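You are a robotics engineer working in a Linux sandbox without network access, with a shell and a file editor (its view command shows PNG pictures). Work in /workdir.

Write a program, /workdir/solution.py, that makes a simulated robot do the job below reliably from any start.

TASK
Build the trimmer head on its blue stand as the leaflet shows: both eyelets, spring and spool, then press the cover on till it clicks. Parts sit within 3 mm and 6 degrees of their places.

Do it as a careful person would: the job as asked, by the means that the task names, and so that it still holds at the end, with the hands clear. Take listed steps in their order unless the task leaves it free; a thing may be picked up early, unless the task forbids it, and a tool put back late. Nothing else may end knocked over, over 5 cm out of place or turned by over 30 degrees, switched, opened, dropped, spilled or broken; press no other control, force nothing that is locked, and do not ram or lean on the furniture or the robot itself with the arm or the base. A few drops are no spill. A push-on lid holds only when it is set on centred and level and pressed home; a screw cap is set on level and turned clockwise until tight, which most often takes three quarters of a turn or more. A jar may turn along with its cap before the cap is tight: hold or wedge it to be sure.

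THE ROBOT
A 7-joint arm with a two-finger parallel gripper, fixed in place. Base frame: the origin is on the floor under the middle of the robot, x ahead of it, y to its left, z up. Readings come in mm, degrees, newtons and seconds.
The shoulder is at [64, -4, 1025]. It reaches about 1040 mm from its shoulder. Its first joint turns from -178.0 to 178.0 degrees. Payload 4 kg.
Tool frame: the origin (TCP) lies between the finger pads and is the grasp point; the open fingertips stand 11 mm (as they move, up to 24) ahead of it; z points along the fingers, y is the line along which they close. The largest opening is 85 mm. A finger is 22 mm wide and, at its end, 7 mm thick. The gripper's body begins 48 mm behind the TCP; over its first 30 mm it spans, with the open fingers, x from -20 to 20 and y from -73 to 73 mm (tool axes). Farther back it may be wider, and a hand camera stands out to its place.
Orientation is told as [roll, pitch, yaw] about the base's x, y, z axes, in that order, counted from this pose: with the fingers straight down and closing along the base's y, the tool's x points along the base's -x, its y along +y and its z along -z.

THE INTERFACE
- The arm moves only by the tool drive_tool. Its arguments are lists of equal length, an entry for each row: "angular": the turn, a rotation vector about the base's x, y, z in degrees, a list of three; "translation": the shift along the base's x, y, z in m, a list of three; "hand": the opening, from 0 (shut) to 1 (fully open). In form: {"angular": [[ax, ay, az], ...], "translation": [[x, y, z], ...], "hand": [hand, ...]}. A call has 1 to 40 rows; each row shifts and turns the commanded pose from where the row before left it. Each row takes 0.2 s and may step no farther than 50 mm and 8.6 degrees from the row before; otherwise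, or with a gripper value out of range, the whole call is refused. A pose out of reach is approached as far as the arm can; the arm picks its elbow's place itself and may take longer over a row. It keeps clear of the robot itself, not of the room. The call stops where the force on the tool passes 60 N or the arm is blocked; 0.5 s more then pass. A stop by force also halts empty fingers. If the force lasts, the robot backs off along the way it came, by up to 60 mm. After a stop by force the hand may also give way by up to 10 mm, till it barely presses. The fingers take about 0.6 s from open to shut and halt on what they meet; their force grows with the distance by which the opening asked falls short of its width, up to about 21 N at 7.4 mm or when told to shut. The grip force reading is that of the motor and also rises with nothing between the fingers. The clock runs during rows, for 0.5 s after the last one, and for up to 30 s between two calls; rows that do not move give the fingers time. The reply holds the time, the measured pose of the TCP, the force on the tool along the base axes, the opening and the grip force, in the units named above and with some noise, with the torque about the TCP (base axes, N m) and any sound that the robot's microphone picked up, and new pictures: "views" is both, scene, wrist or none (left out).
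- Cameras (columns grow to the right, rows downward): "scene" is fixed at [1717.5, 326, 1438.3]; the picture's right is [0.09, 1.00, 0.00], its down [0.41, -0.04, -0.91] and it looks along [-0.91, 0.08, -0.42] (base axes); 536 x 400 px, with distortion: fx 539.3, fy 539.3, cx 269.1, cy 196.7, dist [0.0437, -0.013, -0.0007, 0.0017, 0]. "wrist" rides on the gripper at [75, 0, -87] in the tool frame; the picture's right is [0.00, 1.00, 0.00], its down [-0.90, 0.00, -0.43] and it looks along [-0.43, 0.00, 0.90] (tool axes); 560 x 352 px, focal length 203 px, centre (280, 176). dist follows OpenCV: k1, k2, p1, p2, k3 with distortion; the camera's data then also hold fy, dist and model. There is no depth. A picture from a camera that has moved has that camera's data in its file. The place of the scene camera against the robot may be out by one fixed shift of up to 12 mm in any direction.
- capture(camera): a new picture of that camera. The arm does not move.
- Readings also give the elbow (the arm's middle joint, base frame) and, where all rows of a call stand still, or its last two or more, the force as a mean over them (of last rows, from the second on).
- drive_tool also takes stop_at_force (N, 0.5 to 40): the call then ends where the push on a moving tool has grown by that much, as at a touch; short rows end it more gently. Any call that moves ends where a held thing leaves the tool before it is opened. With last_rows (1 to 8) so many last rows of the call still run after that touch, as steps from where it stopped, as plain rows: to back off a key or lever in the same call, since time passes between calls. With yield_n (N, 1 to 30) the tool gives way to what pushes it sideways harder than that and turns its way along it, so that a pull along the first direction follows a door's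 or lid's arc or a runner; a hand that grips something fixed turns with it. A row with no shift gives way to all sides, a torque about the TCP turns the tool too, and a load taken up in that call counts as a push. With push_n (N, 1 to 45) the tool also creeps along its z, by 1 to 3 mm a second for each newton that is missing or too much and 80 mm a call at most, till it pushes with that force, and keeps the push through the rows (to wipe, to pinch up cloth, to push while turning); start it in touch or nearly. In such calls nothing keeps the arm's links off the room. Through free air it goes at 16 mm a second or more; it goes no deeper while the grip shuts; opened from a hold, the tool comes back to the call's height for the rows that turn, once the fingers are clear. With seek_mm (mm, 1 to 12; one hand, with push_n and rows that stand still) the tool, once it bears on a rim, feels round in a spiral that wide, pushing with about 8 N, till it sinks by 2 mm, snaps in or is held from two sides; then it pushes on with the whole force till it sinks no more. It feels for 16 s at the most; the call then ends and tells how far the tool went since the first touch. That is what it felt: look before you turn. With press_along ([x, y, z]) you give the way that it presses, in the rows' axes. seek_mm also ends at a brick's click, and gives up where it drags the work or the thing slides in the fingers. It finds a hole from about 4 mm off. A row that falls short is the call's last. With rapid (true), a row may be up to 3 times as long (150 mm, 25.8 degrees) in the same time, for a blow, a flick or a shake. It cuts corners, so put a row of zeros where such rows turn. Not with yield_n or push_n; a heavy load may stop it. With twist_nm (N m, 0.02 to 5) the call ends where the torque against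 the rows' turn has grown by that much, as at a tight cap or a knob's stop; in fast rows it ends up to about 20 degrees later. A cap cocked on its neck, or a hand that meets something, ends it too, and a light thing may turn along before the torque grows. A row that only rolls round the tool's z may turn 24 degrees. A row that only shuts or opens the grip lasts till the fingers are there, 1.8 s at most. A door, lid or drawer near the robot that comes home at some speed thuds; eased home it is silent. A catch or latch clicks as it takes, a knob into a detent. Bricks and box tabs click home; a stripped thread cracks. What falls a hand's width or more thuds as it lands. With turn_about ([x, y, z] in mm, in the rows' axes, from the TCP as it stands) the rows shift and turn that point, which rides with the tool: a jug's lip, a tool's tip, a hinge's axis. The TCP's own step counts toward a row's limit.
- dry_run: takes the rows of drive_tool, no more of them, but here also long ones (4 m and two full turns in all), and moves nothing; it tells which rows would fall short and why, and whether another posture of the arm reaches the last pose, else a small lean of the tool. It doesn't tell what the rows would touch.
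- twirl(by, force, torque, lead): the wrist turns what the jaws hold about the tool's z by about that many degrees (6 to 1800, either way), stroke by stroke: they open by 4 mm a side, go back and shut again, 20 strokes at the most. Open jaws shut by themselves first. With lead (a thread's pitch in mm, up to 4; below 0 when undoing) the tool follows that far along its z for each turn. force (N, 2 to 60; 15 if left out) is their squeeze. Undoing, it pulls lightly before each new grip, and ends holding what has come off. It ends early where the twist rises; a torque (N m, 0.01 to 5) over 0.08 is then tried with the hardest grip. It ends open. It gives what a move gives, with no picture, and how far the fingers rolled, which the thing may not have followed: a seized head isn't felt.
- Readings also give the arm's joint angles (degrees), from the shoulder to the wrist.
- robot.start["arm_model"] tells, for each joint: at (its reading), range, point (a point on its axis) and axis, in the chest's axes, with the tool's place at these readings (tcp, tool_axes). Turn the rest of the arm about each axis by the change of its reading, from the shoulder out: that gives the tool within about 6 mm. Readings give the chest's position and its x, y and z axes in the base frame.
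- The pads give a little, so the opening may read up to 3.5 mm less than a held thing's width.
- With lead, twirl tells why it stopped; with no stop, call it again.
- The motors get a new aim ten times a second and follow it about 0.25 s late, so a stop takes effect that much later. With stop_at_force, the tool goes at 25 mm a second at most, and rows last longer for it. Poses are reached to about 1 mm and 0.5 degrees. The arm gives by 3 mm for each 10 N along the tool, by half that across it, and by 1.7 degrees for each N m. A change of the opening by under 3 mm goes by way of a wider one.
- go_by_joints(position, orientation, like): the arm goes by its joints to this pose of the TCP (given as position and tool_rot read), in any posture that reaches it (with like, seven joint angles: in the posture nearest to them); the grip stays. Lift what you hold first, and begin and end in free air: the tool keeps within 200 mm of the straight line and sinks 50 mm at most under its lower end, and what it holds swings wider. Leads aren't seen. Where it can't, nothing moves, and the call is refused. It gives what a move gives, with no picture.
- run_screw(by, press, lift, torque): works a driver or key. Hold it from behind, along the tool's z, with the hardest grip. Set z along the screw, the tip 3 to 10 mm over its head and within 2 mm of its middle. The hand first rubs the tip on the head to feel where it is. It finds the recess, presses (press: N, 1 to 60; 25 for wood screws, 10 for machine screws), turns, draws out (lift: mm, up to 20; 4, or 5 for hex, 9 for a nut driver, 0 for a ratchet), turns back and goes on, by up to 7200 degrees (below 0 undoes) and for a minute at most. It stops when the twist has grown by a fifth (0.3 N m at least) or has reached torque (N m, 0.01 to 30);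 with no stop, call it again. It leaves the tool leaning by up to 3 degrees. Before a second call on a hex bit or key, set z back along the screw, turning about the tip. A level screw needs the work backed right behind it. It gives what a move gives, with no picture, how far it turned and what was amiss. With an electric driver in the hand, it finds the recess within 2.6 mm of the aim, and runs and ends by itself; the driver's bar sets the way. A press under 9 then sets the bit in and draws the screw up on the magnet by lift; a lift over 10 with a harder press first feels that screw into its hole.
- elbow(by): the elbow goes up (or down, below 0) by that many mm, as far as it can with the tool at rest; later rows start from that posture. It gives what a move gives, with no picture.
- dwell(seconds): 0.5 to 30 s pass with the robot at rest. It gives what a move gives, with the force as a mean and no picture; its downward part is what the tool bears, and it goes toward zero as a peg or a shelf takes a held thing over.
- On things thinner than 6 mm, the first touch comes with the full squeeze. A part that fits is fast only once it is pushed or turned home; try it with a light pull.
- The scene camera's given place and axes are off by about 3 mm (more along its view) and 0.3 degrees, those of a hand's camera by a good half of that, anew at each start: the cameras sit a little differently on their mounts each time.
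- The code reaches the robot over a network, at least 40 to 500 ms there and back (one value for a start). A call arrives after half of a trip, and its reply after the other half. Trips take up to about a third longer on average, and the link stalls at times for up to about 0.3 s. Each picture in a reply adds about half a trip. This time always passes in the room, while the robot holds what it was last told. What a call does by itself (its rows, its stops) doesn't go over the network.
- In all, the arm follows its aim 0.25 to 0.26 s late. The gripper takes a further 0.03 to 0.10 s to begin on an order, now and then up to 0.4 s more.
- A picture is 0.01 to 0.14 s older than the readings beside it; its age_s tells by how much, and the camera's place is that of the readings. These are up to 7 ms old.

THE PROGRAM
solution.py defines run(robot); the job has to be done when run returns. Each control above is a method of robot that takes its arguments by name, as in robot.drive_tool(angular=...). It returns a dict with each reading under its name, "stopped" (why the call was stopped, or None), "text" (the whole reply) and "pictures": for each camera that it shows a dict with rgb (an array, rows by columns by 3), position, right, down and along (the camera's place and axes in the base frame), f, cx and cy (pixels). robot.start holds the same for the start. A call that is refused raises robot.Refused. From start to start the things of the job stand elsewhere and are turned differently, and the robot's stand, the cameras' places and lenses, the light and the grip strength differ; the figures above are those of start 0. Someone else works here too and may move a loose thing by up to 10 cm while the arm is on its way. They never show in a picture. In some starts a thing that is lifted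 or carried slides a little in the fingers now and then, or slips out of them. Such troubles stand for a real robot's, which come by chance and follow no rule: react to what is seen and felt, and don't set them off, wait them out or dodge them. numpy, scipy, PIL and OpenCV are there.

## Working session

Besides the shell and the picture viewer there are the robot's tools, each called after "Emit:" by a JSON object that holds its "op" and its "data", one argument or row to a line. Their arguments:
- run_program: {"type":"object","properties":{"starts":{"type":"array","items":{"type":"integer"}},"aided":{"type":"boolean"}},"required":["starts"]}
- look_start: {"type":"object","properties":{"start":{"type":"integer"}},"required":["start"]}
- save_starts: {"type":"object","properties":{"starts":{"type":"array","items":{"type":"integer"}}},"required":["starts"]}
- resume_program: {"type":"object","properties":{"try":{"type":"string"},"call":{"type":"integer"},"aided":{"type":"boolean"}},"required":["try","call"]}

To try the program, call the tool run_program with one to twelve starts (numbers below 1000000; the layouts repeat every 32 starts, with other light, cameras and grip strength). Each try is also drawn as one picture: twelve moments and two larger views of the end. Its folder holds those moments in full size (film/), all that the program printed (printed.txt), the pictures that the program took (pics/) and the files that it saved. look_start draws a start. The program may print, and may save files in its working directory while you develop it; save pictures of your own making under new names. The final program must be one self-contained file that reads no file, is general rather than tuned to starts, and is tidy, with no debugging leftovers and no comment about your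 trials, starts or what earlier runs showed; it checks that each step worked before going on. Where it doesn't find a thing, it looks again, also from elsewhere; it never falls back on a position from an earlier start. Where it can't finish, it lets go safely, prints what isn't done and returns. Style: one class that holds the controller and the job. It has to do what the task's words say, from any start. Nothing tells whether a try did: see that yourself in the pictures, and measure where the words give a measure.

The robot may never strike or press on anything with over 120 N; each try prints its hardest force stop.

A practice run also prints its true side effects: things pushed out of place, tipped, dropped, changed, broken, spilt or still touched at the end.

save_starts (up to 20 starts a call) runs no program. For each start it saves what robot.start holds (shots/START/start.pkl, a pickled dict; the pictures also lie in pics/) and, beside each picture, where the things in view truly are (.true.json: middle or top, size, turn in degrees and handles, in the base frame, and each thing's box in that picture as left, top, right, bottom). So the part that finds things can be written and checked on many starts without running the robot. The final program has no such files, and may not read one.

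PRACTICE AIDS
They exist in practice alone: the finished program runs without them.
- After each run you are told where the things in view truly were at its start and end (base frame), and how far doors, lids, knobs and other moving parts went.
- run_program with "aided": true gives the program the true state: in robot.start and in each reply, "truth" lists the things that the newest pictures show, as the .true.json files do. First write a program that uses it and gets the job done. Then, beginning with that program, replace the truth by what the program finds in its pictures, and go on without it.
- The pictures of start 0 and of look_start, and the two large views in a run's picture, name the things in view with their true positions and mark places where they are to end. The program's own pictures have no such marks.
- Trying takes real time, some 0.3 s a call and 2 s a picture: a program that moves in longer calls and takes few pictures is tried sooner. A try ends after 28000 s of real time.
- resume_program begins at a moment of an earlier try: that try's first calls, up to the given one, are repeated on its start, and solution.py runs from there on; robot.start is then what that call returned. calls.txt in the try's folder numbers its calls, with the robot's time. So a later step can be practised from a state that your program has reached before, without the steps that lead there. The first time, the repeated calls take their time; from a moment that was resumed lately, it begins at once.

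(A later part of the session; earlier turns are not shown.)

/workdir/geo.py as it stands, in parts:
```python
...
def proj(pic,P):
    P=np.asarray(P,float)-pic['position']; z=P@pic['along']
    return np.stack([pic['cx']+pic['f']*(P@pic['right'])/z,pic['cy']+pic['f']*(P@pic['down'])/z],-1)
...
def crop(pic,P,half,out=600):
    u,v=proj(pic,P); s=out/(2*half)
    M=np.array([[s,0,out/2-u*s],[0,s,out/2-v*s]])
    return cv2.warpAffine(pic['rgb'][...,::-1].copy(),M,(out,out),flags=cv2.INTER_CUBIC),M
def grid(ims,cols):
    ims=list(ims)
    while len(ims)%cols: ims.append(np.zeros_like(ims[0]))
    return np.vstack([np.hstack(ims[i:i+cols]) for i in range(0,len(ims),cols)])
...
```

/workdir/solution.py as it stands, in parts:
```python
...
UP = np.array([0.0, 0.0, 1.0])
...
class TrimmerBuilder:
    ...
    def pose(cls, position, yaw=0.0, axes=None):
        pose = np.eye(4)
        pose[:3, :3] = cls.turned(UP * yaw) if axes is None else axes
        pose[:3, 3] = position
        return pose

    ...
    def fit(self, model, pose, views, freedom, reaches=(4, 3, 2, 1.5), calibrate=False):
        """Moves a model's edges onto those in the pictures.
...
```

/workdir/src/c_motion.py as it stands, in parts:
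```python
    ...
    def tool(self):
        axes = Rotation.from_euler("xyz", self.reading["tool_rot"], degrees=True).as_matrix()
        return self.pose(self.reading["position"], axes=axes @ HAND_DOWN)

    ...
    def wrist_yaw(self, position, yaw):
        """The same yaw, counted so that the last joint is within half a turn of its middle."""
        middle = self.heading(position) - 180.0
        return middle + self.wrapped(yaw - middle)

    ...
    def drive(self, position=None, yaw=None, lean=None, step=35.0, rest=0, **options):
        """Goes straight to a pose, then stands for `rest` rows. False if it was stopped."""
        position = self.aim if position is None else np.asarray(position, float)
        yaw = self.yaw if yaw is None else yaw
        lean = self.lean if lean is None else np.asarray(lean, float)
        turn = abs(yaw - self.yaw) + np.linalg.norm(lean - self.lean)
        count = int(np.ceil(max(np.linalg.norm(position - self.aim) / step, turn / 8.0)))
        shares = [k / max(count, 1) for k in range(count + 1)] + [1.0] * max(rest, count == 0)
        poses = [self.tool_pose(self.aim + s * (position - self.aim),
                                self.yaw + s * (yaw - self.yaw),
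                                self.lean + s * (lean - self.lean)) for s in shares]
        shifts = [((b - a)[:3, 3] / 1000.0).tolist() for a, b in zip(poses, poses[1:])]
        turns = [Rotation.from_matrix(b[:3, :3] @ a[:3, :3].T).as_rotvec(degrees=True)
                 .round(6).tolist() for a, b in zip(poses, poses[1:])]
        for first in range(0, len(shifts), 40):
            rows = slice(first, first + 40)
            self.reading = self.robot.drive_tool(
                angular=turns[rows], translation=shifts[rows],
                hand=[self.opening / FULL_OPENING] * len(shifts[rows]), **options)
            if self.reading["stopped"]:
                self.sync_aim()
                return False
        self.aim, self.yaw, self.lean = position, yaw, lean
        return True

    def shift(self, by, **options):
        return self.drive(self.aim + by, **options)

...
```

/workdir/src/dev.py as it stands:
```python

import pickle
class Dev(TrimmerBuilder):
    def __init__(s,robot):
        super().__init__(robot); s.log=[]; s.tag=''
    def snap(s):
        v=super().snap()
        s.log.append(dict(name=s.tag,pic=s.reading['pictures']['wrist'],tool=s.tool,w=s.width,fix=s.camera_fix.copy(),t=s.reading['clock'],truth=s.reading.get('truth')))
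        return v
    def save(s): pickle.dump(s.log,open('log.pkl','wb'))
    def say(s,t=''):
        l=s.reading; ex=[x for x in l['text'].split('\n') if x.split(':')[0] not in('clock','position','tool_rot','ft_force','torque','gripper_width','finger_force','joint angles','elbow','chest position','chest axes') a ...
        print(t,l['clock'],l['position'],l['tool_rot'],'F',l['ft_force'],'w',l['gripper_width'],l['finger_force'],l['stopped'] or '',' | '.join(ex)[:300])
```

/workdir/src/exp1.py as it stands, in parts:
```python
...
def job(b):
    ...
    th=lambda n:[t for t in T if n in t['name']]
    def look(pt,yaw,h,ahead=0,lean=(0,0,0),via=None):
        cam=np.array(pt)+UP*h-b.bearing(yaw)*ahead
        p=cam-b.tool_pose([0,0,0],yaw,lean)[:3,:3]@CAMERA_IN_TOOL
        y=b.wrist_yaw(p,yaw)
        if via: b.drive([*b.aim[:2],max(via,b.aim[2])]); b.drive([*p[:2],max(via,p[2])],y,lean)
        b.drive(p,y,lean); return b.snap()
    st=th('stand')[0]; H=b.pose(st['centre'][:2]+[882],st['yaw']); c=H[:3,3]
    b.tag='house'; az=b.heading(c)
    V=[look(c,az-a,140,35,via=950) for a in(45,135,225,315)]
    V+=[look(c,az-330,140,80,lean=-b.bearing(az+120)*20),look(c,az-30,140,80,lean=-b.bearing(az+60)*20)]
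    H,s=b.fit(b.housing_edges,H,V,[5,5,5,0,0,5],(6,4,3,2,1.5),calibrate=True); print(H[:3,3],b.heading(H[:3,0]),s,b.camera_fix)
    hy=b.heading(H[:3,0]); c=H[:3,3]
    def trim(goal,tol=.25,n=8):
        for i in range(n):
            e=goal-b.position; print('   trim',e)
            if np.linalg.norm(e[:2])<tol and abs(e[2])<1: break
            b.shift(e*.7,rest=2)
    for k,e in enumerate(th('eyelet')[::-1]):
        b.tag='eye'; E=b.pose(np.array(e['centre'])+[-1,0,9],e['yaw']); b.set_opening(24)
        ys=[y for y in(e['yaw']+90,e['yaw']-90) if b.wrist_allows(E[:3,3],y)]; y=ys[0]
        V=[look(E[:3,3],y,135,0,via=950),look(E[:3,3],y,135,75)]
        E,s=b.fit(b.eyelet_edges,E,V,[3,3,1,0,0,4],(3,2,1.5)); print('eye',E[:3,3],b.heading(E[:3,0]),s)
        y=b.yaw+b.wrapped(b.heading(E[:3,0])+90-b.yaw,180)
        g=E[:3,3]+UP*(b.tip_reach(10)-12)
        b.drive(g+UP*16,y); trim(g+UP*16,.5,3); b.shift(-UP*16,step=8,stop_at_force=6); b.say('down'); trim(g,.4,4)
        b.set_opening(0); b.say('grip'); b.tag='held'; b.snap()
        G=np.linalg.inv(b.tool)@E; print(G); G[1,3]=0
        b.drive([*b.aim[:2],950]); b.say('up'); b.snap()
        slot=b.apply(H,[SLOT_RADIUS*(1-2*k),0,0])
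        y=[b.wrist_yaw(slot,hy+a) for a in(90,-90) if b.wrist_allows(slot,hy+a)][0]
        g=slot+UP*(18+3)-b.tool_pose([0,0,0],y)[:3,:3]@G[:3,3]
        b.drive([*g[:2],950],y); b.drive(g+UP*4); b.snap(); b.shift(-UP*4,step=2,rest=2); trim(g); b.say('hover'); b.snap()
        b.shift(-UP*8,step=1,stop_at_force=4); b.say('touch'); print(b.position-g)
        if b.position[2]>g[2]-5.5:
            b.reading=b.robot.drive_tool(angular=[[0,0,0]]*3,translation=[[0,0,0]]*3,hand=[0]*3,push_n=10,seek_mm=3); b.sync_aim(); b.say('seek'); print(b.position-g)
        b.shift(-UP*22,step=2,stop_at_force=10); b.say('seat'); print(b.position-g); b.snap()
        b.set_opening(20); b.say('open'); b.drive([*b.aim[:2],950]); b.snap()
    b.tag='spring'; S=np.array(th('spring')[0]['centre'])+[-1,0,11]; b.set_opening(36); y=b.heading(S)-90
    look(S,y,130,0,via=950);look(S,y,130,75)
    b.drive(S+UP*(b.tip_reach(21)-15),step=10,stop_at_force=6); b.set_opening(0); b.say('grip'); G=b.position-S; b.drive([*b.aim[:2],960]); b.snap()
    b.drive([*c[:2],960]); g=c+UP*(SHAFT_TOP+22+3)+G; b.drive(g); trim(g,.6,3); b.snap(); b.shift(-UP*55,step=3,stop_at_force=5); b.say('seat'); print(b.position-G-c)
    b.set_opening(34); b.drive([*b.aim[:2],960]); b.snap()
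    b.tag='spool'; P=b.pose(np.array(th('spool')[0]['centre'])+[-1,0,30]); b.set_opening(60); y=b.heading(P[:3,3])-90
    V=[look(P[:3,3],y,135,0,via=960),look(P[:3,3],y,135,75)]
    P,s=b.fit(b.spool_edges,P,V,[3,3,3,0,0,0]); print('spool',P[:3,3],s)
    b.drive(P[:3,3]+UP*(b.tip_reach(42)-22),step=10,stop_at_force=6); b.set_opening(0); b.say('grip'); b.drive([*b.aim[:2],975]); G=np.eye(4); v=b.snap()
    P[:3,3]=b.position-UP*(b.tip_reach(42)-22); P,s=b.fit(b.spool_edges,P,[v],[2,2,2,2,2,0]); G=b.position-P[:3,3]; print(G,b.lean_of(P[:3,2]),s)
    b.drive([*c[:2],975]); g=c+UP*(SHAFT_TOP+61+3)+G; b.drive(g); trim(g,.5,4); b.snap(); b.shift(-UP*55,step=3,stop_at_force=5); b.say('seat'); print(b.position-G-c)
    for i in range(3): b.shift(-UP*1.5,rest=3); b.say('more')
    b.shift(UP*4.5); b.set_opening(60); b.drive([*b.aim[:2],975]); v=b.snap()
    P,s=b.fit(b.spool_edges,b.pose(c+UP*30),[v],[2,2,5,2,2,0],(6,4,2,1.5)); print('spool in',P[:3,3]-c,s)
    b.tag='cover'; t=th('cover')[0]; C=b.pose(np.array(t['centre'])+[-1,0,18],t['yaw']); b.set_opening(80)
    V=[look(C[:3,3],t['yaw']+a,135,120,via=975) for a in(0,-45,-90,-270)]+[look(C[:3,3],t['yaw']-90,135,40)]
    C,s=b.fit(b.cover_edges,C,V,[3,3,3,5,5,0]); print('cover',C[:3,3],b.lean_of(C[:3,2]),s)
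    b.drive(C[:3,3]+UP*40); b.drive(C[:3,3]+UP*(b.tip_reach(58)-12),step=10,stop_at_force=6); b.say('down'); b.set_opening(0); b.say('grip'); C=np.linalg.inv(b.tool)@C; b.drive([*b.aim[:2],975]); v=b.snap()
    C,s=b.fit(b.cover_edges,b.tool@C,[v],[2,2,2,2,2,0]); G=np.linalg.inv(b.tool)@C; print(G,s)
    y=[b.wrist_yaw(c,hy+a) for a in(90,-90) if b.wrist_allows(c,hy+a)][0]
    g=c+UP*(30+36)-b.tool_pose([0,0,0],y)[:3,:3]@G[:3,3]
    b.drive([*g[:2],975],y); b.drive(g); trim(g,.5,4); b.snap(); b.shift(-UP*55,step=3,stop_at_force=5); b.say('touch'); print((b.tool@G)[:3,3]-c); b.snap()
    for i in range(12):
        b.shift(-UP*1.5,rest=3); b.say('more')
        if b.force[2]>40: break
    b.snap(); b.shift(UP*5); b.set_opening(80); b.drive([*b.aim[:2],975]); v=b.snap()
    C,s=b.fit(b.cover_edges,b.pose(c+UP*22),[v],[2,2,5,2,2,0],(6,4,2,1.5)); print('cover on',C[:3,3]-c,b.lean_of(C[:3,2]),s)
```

View /workdir/runs/006_start0/film.png

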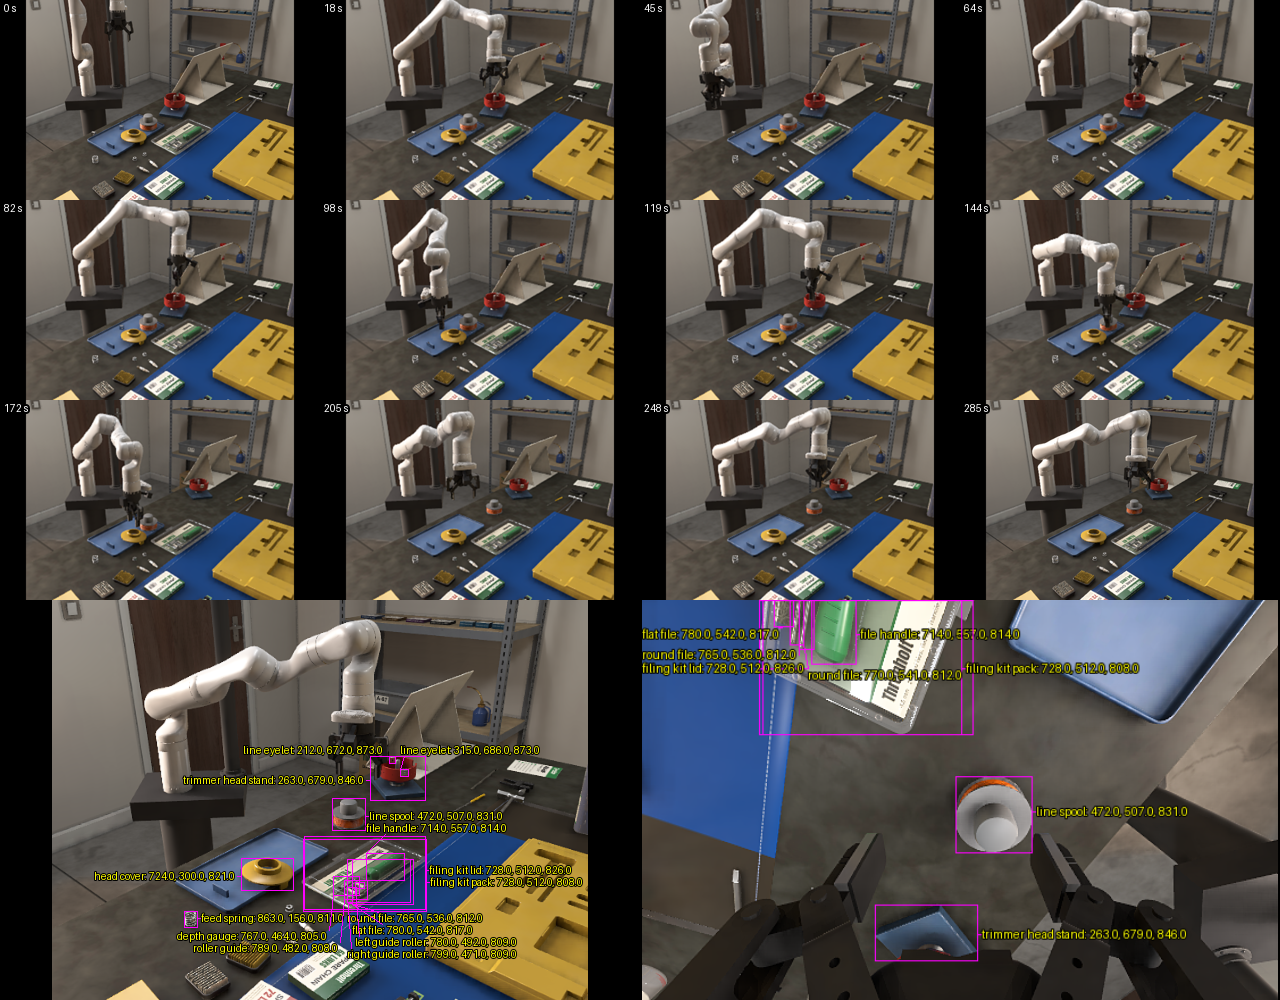

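```bash
cd /workdir; python3 - <<'E'
s=open('src/c_motion.py').read()
s=s.replace('''        self.aim, self.yaw, self.lean = position, yaw, lean
        return True
''','''        self.aim, self.yaw, self.lean = position, yaw, lean
        return True
''')
open('src/c_motion.py','w').write(s)
s=open('src/dev.py').read()
s+='''    def drive(s,*a,**k):
        r=super().drive(*a,**k)
        e=s.position-s.aim
        if s.tag!='x' and np.linalg.norm(e)>2.2 and np.linalg.norm(s.force)<4:
            s.say('  OFF %s j %s el %s'%(e.round(1),s.reading['joint angles'],s.reading['elbow']))
            if np.linalg.norm(e)>10: print(s.reading['text'][-600:]); raise SystemError
        return r
'''
open('src/dev.py','w').write(s)
E
cat src/[a-e]_*.py src/dev.py src/exp1.py > solution.py
```

```text
(no output)
```

Emit:
{"op": "run_program", "data": {
  "starts": [0],
  "aided": true
}}

```text
start 0: the program crashed; ended at 143 s after 91 calls; force stops 0; side effects: none; picture: runs/007_start0/film.png
truly, at the start (base frame, mm): trimmer head stand middle [473.0, 510.0, 846.0], turned 156.0 degrees; line eyelet middle [637.0, 244.0, 813.0], turned -2.0 degrees; line eyelet middle [673.0, 123.0, 809.0], turned 154.0 degrees; feed spring middle [863.0, 156.0, 811.0], turned -70.0 degrees; line spool middle [626.0, 367.0, 835.0], turned 135.0 degrees; head cover middle [724.0, 300.0, 821.0], turned 131.0 degrees
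truly, at the end (base frame, mm): trimmer head stand middle [473.0, 510.0, 846.0], turned 156.0 degrees; line eyelet middle [521.0, 489.0, 873.0], turned 156.0 degrees; line eyelet middle [425.0, 530.0, 873.0], turned 156.0 degrees; feed spring middle [863.0, 156.0, 811.0], turned -70.0 degrees; line spool middle [626.0, 367.0, 835.0], turned 135.0 degrees; head cover middle [724.0, 300.0, 821.0], turned 131.0 degrees; blue head parts tray middle [675.0, 273.0, 810.0], turned -45.0 degrees; flange nut middle [838.0, 343.0, 804.0], turned -45.0 degrees; flange nut middle [863.0, 304.0, 804.0], turned -25.0 degrees; depth gauge middle [767.0, 464.0, 805.0], turned -45.0 degrees; right guide roller middle [799.0, 471.0, 809.0], turned to -36000.0 degrees (shut -36000.0, open 36000.0); filing kit lid middle [728.0, 512.0, 826.0], turned to -0.0 degrees (shut 0.0, open 120.0); roller guide middle [789.0, 482.0, 808.0], turned -47.0 degrees; left guide roller middle [780.0, 492.0, 809.0], turned to -36000.0 degrees (shut -36000.0, open 36000.0); spark plug middle [904.0, 372.0, 807.0], turned 35.0 degrees; filing kit pack middle [728.0, 512.0, 808.0], turned -47.0 degrees
truly, parts that move: filing kit lid turns from 0 (shut) to 120 (open) degrees: -0 at the start, -0 to -0 on the way, -0 at the end; left guide roller turns from -36000 (shut) to 36000 (open) degrees: -36000 at the start, -36000 to -36000 on the way, -36000 at the end; right guide roller turns from -36000 (shut) to 36000 (open) degrees: -36000 at the start, -36000 to -36000 on the way, -36000 at the end
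-113.9] F [-1.0, -1.9, 2.2] w 10.2 21.0  
[ 0.79 -0.25 -7.  ]
seat 133.5 [520.3, 488.4, 892.7] [0.1, -0.2, -113.9] F [-0.7, -2.0, 0.4] w 10.2 20.7 stopped in row 11: the force on the tool changed by as much as was asked; the commanded pose now lies on the row's line, as far along as the tool got stopped in row 11: the force on the tool changed by as much as was asked; the commanded pose now lies on the row's line, as far along as the tool got
[  0.39  -0.85 -22.7 ]
open 135.9 [519.7, 490.0, 892.2] [0.1, -0.1, -113.6] F [0.0, -0.2, 0.7] w 20.0 0.1  mean force: [-0.25, -0.72, 0.52]
  OFF [-2.1  0.9 -0.2] j [50.4, 57.9, 15.2, 30.5, -12.7, 92.5, 23.7] el [291.3, 271.8, 1247.3] 137.0 [518.2, 489.3, 949.8] [0.1, -0.1, -113.6] F [-0.3, 0.1, 0.1] w 20.0 0.0  
  OFF [-182.   209.4    0.2] j [24.8, 70.5, 12.5, 1.5, -12.4, 107.9, 58.3] el [420.1, 163.0, 1163.5] 143.1 [693.4, 291.6, 950.2] [0.1, 0.0, -97.3] F [-0.4, 0.1, 0.2] w 36.1 0.1  out of reach, approached as far as the arm can: row 8 (row 8: joint 4 at its end (1 is at the shoulder); short by 8.0 mm and 1.0 degrees)
clock: 143.1
position: [693.4, 291.6, 950.2]
tool_rot: [0.1, 0.0, -97.3]
ft_force: [-0.4, 0.1, 0.2]
torque: [0.01, 0.05, -0.05]
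gripper_width: 36.1
finger_force: 0.1
joint angles: [24.8, 70.5, 12.5, 1.5, -12.4, 107.9, 58.3]
elbow: [420.1, 163.0, 1163.5]
out of reach, approached as far as the arm can: row 8 (row 8: joint 4 at its end (1 is at the shoulder); short by 8.0 mm and 1.0 degrees)
joints allow a turn about the tool's z of: [230.0, -110.0]
chest position: [0.1, 0.0, 1024.7]
chest axes: [[1.0, 0.0, 0.0], [0.0, 1.0, 0.0], [0.0, 0.0, 1.0]]
Traceback (most recent call last):
  File "solution.py", line 378, in run
    try: job(b)
         ~~~^^^
  File "solution.py", line 422, in job
    look(S,y,130,0,via=950);look(S,y,130,75)
    ~~~~^^^^^^^^^^^^^^^^^^^
  File "solution.py", line 388, in look
    if via: b.drive([*b.aim[:2],max(via,b.aim[2])]); b.drive([*p[:2],max(via,p[2])],y,lean)
                                                     ~~~~~~~^^^^^^^^^^^^^^^^^^^^^^^^^^^^^^^
  File "solution.py", line 374, in drive
    if np.linalg.norm(e)>10: print(s.reading['text'][-600:]); raise SystemError
                                                              ^^^^^^^^^^^^^^^^^
SystemError
```

```bash
cd /workdir; python3 - <<'E'
from geo import *
L=pickle.load(open('runs/006_start0/log.pkl','rb'))
print([(i,l['name']) for i,l in enumerate(L)])
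def c(i,u,v,h,o=450):
    s=o/(2*h);M=np.array([[s,0,o/2-u*s],[0,s,o/2-v*s]]);return cv2.warpAffine(((L[i]['pic']['rgb'][...,::-1]/255.)**.75*255).astype('u1'),M,(o,o),flags=cv2.INTER_CUBIC)
cv=[i for i,l in enumerate(L) if l['name']=='cover']
ims=[c(i,280,205,36) for i in(8,9,11,12)]+[c(13,280,130,110),c(19,280,205,36),c(21,280,170,130)]+[c([i for i,l in enumerate(L) if l['name']=='spool'][2],280,190,130)]+[c(i,*proj(L[i]['pic'],[724,300,825]),100) for i in cv[:4]]
cv2.imwrite('v/a.png',grid(ims,4))
E
```

```text
[(0, 'house'), (1, 'house'), (2, 'house'), (3, 'house'), (4, 'house'), (5, 'house'), (6, 'eye'), (7, 'eye'), (8, 'held'), (9, 'held'), (10, 'held'), (11, 'held'), (12, 'held'), (13, 'held'), (14, 'eye'), (15, 'eye'), (16, 'held'), (17, 'held'), (18, 'held'), (19, 'held'), (20, 'held'), (21, 'held'), (22, 'spring'), (23, 'spring'), (24, 'spring'), (25, 'spring'), (26, 'spring'), (27, 'spool'), (28, 'spool'), (29, 'spool'), (30, 'spool'), (31, 'spool'), (32, 'cover'), (33, 'cover'), (34, 'cover'), (35, 'cover'), (36, 'cover'), (37, 'cover'), (38, 'cover'), (39, 'cover'), (40, 'cover'), (41, 'cover')]
```

View /workdir/v/a.png

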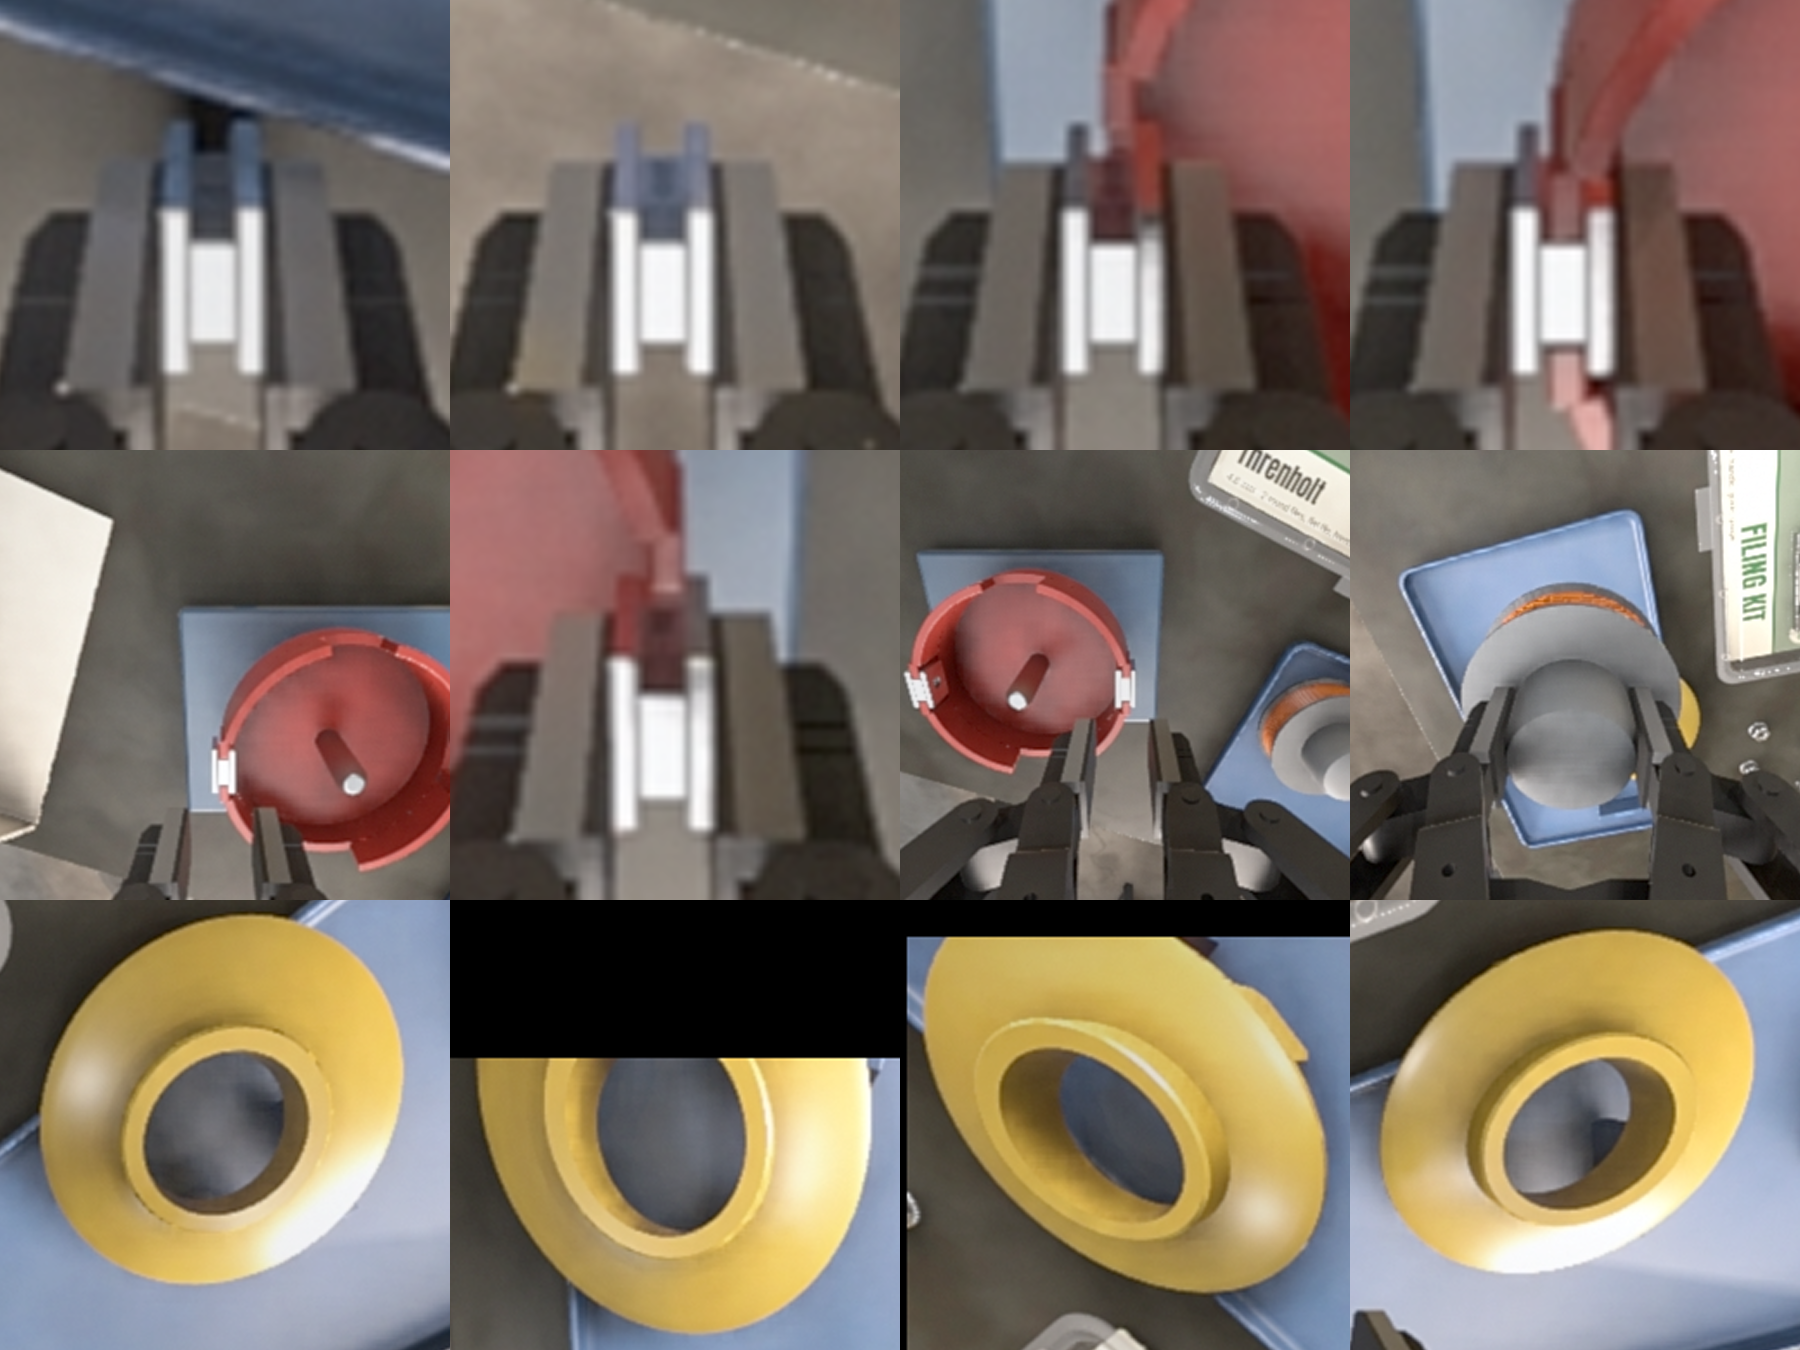

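```bash
cd /workdir; python3 - <<'E'
s=open('src/c_motion.py').read()
s=s.replace('''            if self.reading["stopped"]:
''','''            if self.reading["stopped"] or "out of reach" in self.reading["text"]:
''')
open('src/c_motion.py','w').write(s)
s=open('src/exp1.py').read()
s=s.replace("enumerate(th('eyelet')[::-1])","enumerate(th('eyelet')[1:])")
s=s.replace("V=[look(E[:3,3],y,135,0,via=950),look(E[:3,3],y,135,75)]","b.drive([*b.aim[:2],950]); b.drive([650,260,950],b.wrist_yaw(E[:3,3],y)); V=[look(E[:3,3],y,135,75)]")
s=s.replace("V=[look(C[:3,3],t['yaw']+a,135,120,via=975) for a in(0,-45,-90,-270)]+[look(C[:3,3],t['yaw']-90,135,40)]","b.drive([650,170,975]); V=[look(C[:3,3],t['yaw']+a,130,125) for a in(45,)]+[look(C[:3,3],t['yaw']+90,130,125),look(C[:3,3],t['yaw']+90,130,160),look(C[:3,3],t['yaw'],130,110),look(C[:3,3],t['yaw']-270,130,75)]")
s=s.replace("b.drive([*b.aim[:2],975]); v=b.snap()\n    C,s=b.fit(b.cover_edges,b.tool@C","b.drive([b.aim[0]-30,b.aim[1],975]); v=b.snap()\n    C,s=b.fit(b.cover_edges,b.tool@C")
s=s.replace("b.drive([*b.aim[:2],950]); b.say('up')","b.drive(b.aim+[-30,0,100]); b.say('up')")
s=s.replace("b.shift(-UP*55,step=3,stop_at_force=5); b.say('seat'); print(b.position-G-c)\n    for","b.shift(-UP*65,step=3,stop_at_force=5); b.say('seat'); print(b.position-G-c)\n    for")
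open('src/exp1.py','w').write(s)
s=open('src/dev.py').read()
s=s.replace("l['stopped'] or '',' | '.join(ex)[:300]","'STOP' if l['stopped'] else '',' | '.join(x for x in ex if x!=l['stopped'])[:200]")
open('src/dev.py','w').write(s)
E
cat src/[a-e]_*.py src/dev.py src/exp1.py > solution.py
```

```text
(no output)
```

Emit:
{"op": "run_program", "data": {
  "starts": [2],
  "aided": true
}}

```text
start 2: the program ran to its end; ended at 233 s after 136 calls; force stops 0; side effects: none; picture: runs/008_start2/film.png
truly, at the start (base frame, mm): trimmer head stand middle [454.0, 398.0, 846.0], turned -139.0 degrees; line eyelet middle [520.0, 481.0, 809.0], turned 75.0 degrees; line eyelet middle [728.0, 293.0, 809.0], turned -66.0 degrees; feed spring middle [630.0, 201.0, 815.0], turned 71.0 degrees; line spool middle [612.0, 290.0, 835.0], turned -47.0 degrees; head cover middle [720.0, 170.0, 824.0], turned -47.0 degrees; trimmer head leaflet middle [245.0, 668.0, 933.0], turned -47.0 degrees; blue head parts tray middle [649.0, 214.0, 810.0], turned -47.0 degrees
truly, at the end (base frame, mm): trimmer head stand middle [446.0, 336.0, 846.0], turned -140.0 degrees; line eyelet middle [520.0, 481.0, 809.0], turned 75.0 degrees; line eyelet middle [428.0, 354.0, 854.0], turned 30.0 degrees; feed spring middle [447.0, 391.0, 827.0], turned -16.0 degrees; line spool middle [438.0, 524.0, 833.0], turned 90.0 degrees; head cover middle [454.0, 400.0, 866.0], turned -160.0 degrees; filing kit lid middle [728.0, 441.0, 826.0], turned to -0.0 degrees (shut 0.0, open 120.0); file handle middle [714.0, 486.0, 814.0], turned -48.0 degrees; blue head parts tray middle [650.0, 214.0, 810.0], turned -47.0 degrees; filing kit pack middle [728.0, 442.0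, 808.0], turned -47.0 degrees; trimmer head leaflet middle [245.0, 668.0, 933.0], turned -47.0 degrees; round file middle [765.0, 465.0, 812.0], turned 133.0 degrees; depth gauge middle [767.0, 393.0, 805.0], turned -45.0 degrees; round file middle [770.0, 471.0, 812.0], turned 133.0 degrees; flat file middle [780.0, 472.0, 817.0], turned -47.0 degrees; left guide roller middle [780.0, 421.0, 809.0], turned to -36000.0 degrees (shut -36000.0, open 36000.0)
truly, parts that move: filing kit lid turns from 0 (shut) to 120 (open) degrees: -0 at the start, -0 to -0 on the way, -0 at the end; left guide roller turns from -36000 (shut) to 36000 (open) degrees: -36000 at the start, -36000 to -36000 on the way, -36000 at the end; right guide roller turns from -36000 (shut) to 36000 (open) degrees: -36000 at the start, -36000 to -36000 on the way, -36000 at the end
-0.   -0.   -1.    7.12]
 [ 0.    0.    0.    1.  ]] 0.9202898550724637
   trim [0.17 1.11 1.05]
   trim [-0.43  0.21 -0.05]
touch 207.3 [452.3, 397.9, 919.6] [0.3, -0.1, -51.4] F [-0.1, -0.1, -1.0] w 57.8 29.9 STOP 
[ 0.07  0.5  28.96]
more 210.0 [452.1, 397.8, 919.5] [-0.1, -0.1, -51.4] F [0.4, 1.2, 1.1] w 57.8 29.7  mean force: [-0.06, 0.15, 1.44]
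  OFF [-0.2  0.   2.6] j [57.1, 40.5, 22.0, 73.4, -14.8, 68.9, 94.0] el [211.0, 228.9, 1341.9] 211.4 [452.1, 397.9, 919.2] [-0.1, -0.2, -51.4] F [-0.3, 0.5, 3.7] w 57.8 29.8  mean force: [-0.74, 0.23, 3.47]
more 211.4 [452.1, 397.9, 919.2] [-0.1, -0.2, -51.4] F [-0.3, 0.5, 3.7] w 57.8 29.8  mean force: [-0.74, 0.23, 3.47]
more 212.9 [452.1, 398.0, 918.5] [0.0, -0.4, -51.4] F [-1.2, -0.4, 5.4] w 57.8 29.9  mean force: [-0.84, -0.4, 4.67]
more 214.4 [451.9, 398.2, 918.0] [0.0, -0.5, -51.5] F [-0.9, -0.4, 5.6] w 57.8 29.3  mean force: [-1.15, -0.64, 6.16]
more 215.8 [451.5, 398.7, 916.4] [0.1, -0.4, -51.4] F [-1.5, 0.4, 6.2] w 57.8 29.9  mean force: [-1.67, 0.43, 6.42]
more 217.3 [451.3, 399.0, 914.8] [0.1, -0.3, -51.4] F [-2.2, 0.5, 6.2] w 57.8 29.2  mean force: [-2.09, 0.62, 6.1]
more 218.8 [451.1, 399.2, 913.6] [0.0, -0.2, -51.4] F [-3.1, 1.3, 7.6] w 57.8 30.2  mean force: [-3.67, 1.03, 7.08]
more 220.3 [451.2, 399.2, 913.6] [-0.1, -0.2, -51.5] F [-3.3, 1.0, 8.5] w 57.8 29.2  mean force: [-3.57, 0.94, 8.61]
more 221.8 [451.3, 399.2, 913.5] [0.0, -0.2, -51.5] F [-2.8, 0.7, 10.7] w 57.8 29.8  mean force: [-2.95, 1.01, 11.39]
more 223.2 [451.3, 399.2, 913.5] [0.0, -0.3, -51.5] F [-3.8, 0.5, 12.7] w 57.8 30.0  mean force: [-3.18, 0.62, 12.71]
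more 224.7 [451.3, 399.3, 913.5] [0.0, -0.3, -51.6] F [-2.8, 1.0, 13.9] w 57.8 29.8  mean force: [-3.33, 0.76, 14.32]
more 226.2 [451.3, 399.5, 913.3] [-0.1, -0.3, -51.6] F [-4.4, 0.9, 17.6] w 57.8 30.0  mean force: [-3.78, 0.05, 17.53]
  OFF [-1.2  1.5  7.1] j [57.1, 40.8, 21.5, 73.8, -14.7, 68.2, 93.5] el [215.9, 227.1, 1342.0] 230.3 [451.1, 399.4, 913.7] [-0.1, -0.3, -51.6] F [0.4, 0.0, 0.1] w 80.0 0.3  mean force: [-0.15, 0.11, 0.42]
  OFF [ 0.  -0.8  2.2] j [56.0, 37.3, 21.1, 67.7, -13.1, 76.9, 92.4] el [206.6, 208.4, 1355.0] 231.4 [452.3, 397.1, 977.2] [0.2, 0.2, -51.6] F [-1.3, -0.4, -1.2] w 80.0 0.1  
  OFF [-0.2 -0.7  2.1] j [56.0, 37.4, 21.1, 67.7, -13.1, 77.0, 92.3] el [206.6, 208.4, 1355.0] 232.5 [452.1, 397.2, 977.1] [0.2, 0.2, -51.6] F [0.3, 0.0, 0.5] w 80.0 0.1  mean force: [0.07, 0.24, 0.11]
cover on [-1.44  0.14 26.64] [-1.39 -0.06  0.  ] 0.19135802469135801
```

```bash
cd /workdir; grep -v 'trim\|OFF' runs/008_start2/printed.txt | cut -c1-200 | head -42
```

```text
[454.07 397.13 883.53] -141.24218891183477 0.13231197771587744 [ 0.06 -0.19 -1.22  0.02 -0.01 -0.04]
eye [728.23 293.19 817.64] -65.51555891489826 1.0
down 53.5 [728.6, 292.0, 831.4] [0.1, 0.8, -155.4] F [-0.4, -0.3, -0.4] w 24.4 0.2  
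grip 56.2 [728.4, 293.5, 830.8] [0.1, 0.9, -155.4] F [0.2, -0.5, 0.5] w 9.9 29.2  mean force: [-0.04, 0.14, -0.13]
[[-0.    1.    0.02 -0.49]
 [ 1.    0.    0.    0.18]
 [ 0.    0.02 -1.   13.16]
 [ 0.    0.    0.    1.  ]]
up 58.6 [699.4, 294.3, 930.8] [0.1, 0.9, -155.4] F [0.2, -0.2, -1.1] w 9.9 29.6  
hover 77.1 [413.4, 364.7, 917.4] [0.8, -0.5, -51.5] F [0.6, 0.2, -0.9] w 9.9 29.9  mean force: [-0.07, -0.24, -0.21]
touch 80.8 [412.8, 365.2, 912.6] [0.8, -0.5, -51.5] F [0.0, 0.0, 0.3] w 9.9 30.1 STOP 
[-0.41  0.24 -5.08]
seek 83.5 [413.0, 365.6, 906.3] [0.3, -0.2, -51.4] F [1.0, 0.2, -0.1] w 9.9 29.8 STOP mean force: [-0.88, -0.94, 6.46] | the tool went since the first touch: [0.2, 0.5, -6.3]
[ -0.21   0.64 -11.38]
seat 85.0 [413.6, 365.2, 906.4] [0.3, -0.2, -51.4] F [0.3, -0.7, 1.0] w 9.9 29.9 STOP 
[  0.39   0.24 -11.28]
open 87.4 [413.4, 365.4, 906.4] [0.3, -0.2, -51.4] F [0.0, -0.1, -0.1] w 19.8 0.1  mean force: [0.02, -0.12, -0.1]
grip 102.7 [628.7, 199.9, 835.5] [-0.1, 0.1, -72.3] F [-0.1, 0.0, -0.4] w 21.4 29.9  mean force: [0.42, -0.09, 0.02]
seat 112.0 [452.5, 395.1, 910.9] [-0.1, 0.1, -72.3] F [0.2, -0.8, -0.2] w 21.4 29.2 STOP 
[-1.27 -0.93 17.87]
spool [610.5  291.28 863.68] 0.9386792452830188
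grip 129.0 [611.4, 292.9, 864.7] [0.0, -0.3, -64.6] F [-0.2, 0.3, -0.1] w 42.7 29.1  mean force: [-0.18, 0.07, 0.16]
[0.05 1.02 0.61] [ 0.21  0.01 -0.  ] 0.8615384615384616
seat 138.9 [453.2, 398.3, 947.0] [0.0, -0.3, -64.6] F [-0.3, -1.0, -0.2] w 42.6 29.3 STOP 
[-0.92  0.15 62.87]
more 140.4 [453.0, 397.4, 946.8] [0.1, -0.3, -64.5] F [-0.4, 0.8, 2.7] w 42.6 29.3  mean force: [-0.23, 0.95, 2.28]
more 141.8 [453.0, 397.5, 946.8] [0.1, -0.4, -64.6] F [-0.6, -0.3, 5.8] w 42.6 28.4  mean force: [-0.96, 0.45, 5.59]
more 143.3 [453.0, 397.5, 946.7] [0.1, -0.4, -64.6] F [-1.7, -0.1, 8.7] w 42.6 29.6  mean force: [-1.6, -0.12, 8.68]
spool in [-1.   -2.77 27.43] 0.25
cover [718.32 169.83 841.  ] [ 0.02 -0.18  0.  ] 0.8517555266579974
down 188.3 [717.1, 168.4, 848.0] [0.0, 0.3, 42.9] F [0.0, 0.7, 0.4] w 79.9 0.0  
grip 190.1 [717.2, 168.4, 849.0] [0.0, 0.2, 42.9] F [0.1, 0.3, 3.7] w 57.8 29.5  mean force: [0.17, -0.01, 1.83]
[[-0.   -1.    0.   -1.34]
 [-1.    0.    0.    1.23]
 [-0.   -0.   -1.    7.12]
 [ 0.    0.    0.    1.  ]] 0.9202898550724637
touch 207.3 [452.3, 397.9, 919.6] [0.3, -0.1, -51.4] F [-0.1, -0.1, -1.0] w 57.8 29.9 STOP 
[ 0.07  0.5  28.96]
more 210.0 [452.1, 397.8, 919.5] [-0.1, -0.1, -51.4] F [0.4, 1.2, 1.1] w 57.8 29.7  mean force: [-0.06, 0.15, 1.44]
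more 211.4 [452.1, 397.9, 919.2] [-0.1, -0.2, -51.4] F [-0.3, 0.5, 3.7] w 57.8 29.8  mean force: [-0.74, 0.23, 3.47]
more 212.9 [452.1, 398.0, 918.5] [0.0, -0.4, -51.4] F [-1.2, -0.4, 5.4] w 57.8 29.9  mean force: [-0.84, -0.4, 4.67]
more 214.4 [451.9, 398.2, 918.0] [0.0, -0.5, -51.5] F [-0.9, -0.4, 5.6] w 57.8 29.3  mean force: [-1.15, -0.64, 6.16]
```

```bash
cd /workdir; python3 - <<'E'
from geo import *
L=pickle.load(open('runs/008_start2/log.pkl','rb'))
for l in L[:8]:
    T=l['truth']; T=T['things'] if isinstance(T,dict) else T
    print(l['t'],l['tool'][:3,3],[(t['centre'],t['yaw']) for t in T if 'stand' in t['name']])
cv=[i for i,l in enumerate(L) if l['name']=='cover']
ims=[crop(L[i]['pic'],[720,170,825],95,400)[0] for i in cv[:4]]+[crop(L[i]['pic'],[450,370,880],150,400)[0] for i in (0,1,2,3)]
cv2.imwrite('v/a.png',grid(ims,4))
E
head -8 runs/008_start2/printed.txt | cut -c1-250
```

```text
4.9 [492.8 395.5 935.2] [([446.0, 336.0, 846.0], -140.0)]
10.9 [452.9 357.  935.9] [([446.0, 336.0, 846.0], -140.0)]
16.8 [414.3 400.8 935.2] [([446.0, 336.0, 846.0], -140.0)]
22.8 [456.3 436.5 935.3] [([446.0, 336.0, 846.0], -140.0)]
25.6 [461.  415.8 966.1] [([446.0, 336.0, 846.0], -140.0)]
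35.5 [472.6 399.9 966.1] [([446.0, 336.0, 846.0], -140.0)]
46.7 [724.1 288.2 868.1] [([446.0, 336.0, 846.0], -140.0)]
57.3 [728.4 293.5 830.8] [([446.0, 336.0, 846.0], -140.0)]
  OFF [-1.  -2.3  0.4] j [56.0, 29.2, 8.3, 86.3, 10.9, 49.5, 135.9] el [179.5, 169.1, 1390.8] 34.4 [472.8, 399.6, 966.3] [-0.1, -19.9, 11.2] F [-0.2, -1.1, -0.6] w 84.9 0.1  
  OFF [-1.2 -2.   0.2] j [56.1, 29.3, 8.4, 86.3, 10.9, 49.5, 135.7] el [179.1, 165.7, 1390.6] 35.5 [472.6, 399.9, 966.1] [-0.2, -19.9, 11.1] F [-0.6, 0.0, 0.3] w 84.9 0.0  mean force: [0.21, 0.18, 0.2]
[454.07 397.13 883.53] -141.24218891183477 0.13231197771587744 [ 0.06 -0.19 -1.22  0.02 -0.01 -0.04]
  OFF [-1.2 -2.   0.2] j [56.1, 29.2, 8.4, 86.3, 10.9, 49.5, 135.7] el [179.1, 165.7, 1390.6] 37.5 [472.6, 399.9, 966.1] [-0.2, -20.0, 11.1] F [0.2, 0.5, 0.8] w 24.4 0.0  mean force: [-0.21, 0.01, 0.28]
  OFF [-1.1 -2.6  1.8] j [56.1, 30.1, 8.3, 87.8, 11.3, 47.2, 135.0] el [182.7, 174.8, 1389.6] 38.4 [472.7, 399.3, 951.8] [-0.2, -20.0, 11.1] F [-0.4, 0.4, 0.1] w 24.4 0.1  
  OFF [ 0.1 -2.2 -0.4] j [49.5, 41.6, 44.3, 77.1, -32.2, 53.2, 21.6] el [250.4, 210.0, 1336.0] 43.2 [650.1, 257.8, 949.6] [4.5, 19.3, -155.1] F [-0.4, 0.0, -0.5] w 24.4 0.0  
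eye [728.23 293.19 817.64] -65.51555891489826 1.0
   trim [ 1.03 -0.61 -0.16]
```

View /workdir/v/a.png

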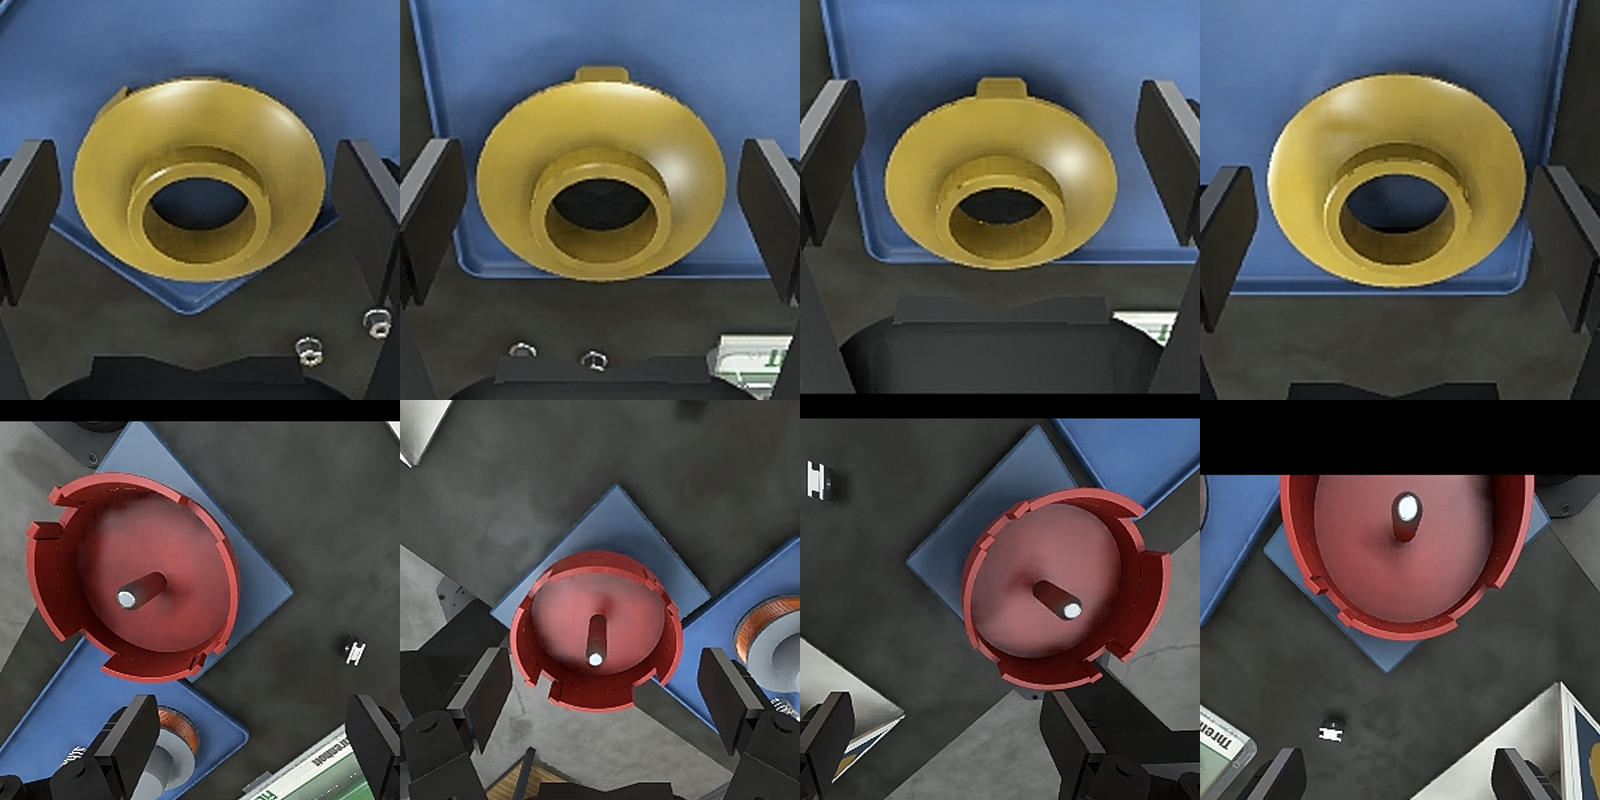

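```bash
cd /workdir; python3 - <<'E'
s=open('src/exp1.py').read()
s=s.replace("    b.tag='house'; az","    look(c,0,140,35,via=950); st=[t for t in b.reading['truth'] if 'stand' in t['name']][0]; H=b.pose(st['centre'][:2]+[882],st['yaw']); c=H[:3,3]\n    b.tag='house'; az")
s=s.replace("    hy=b.heading","    assert s>.7; b.drive(lean=[0,0,0])\n    hy=b.heading")
s=s.replace("for i in range(12):","for i in range(20):")
open('src/exp1.py','w').write(s)
s=open('src/dev.py').read()
s=s.replace("np.linalg.norm(e)>2.2 and","np.linalg.norm(e)>5 and")
open('src/dev.py','w').write(s)
E
cat src/[a-e]_*.py src/dev.py src/exp1.py > solution.py
```

```text
(no output)
```

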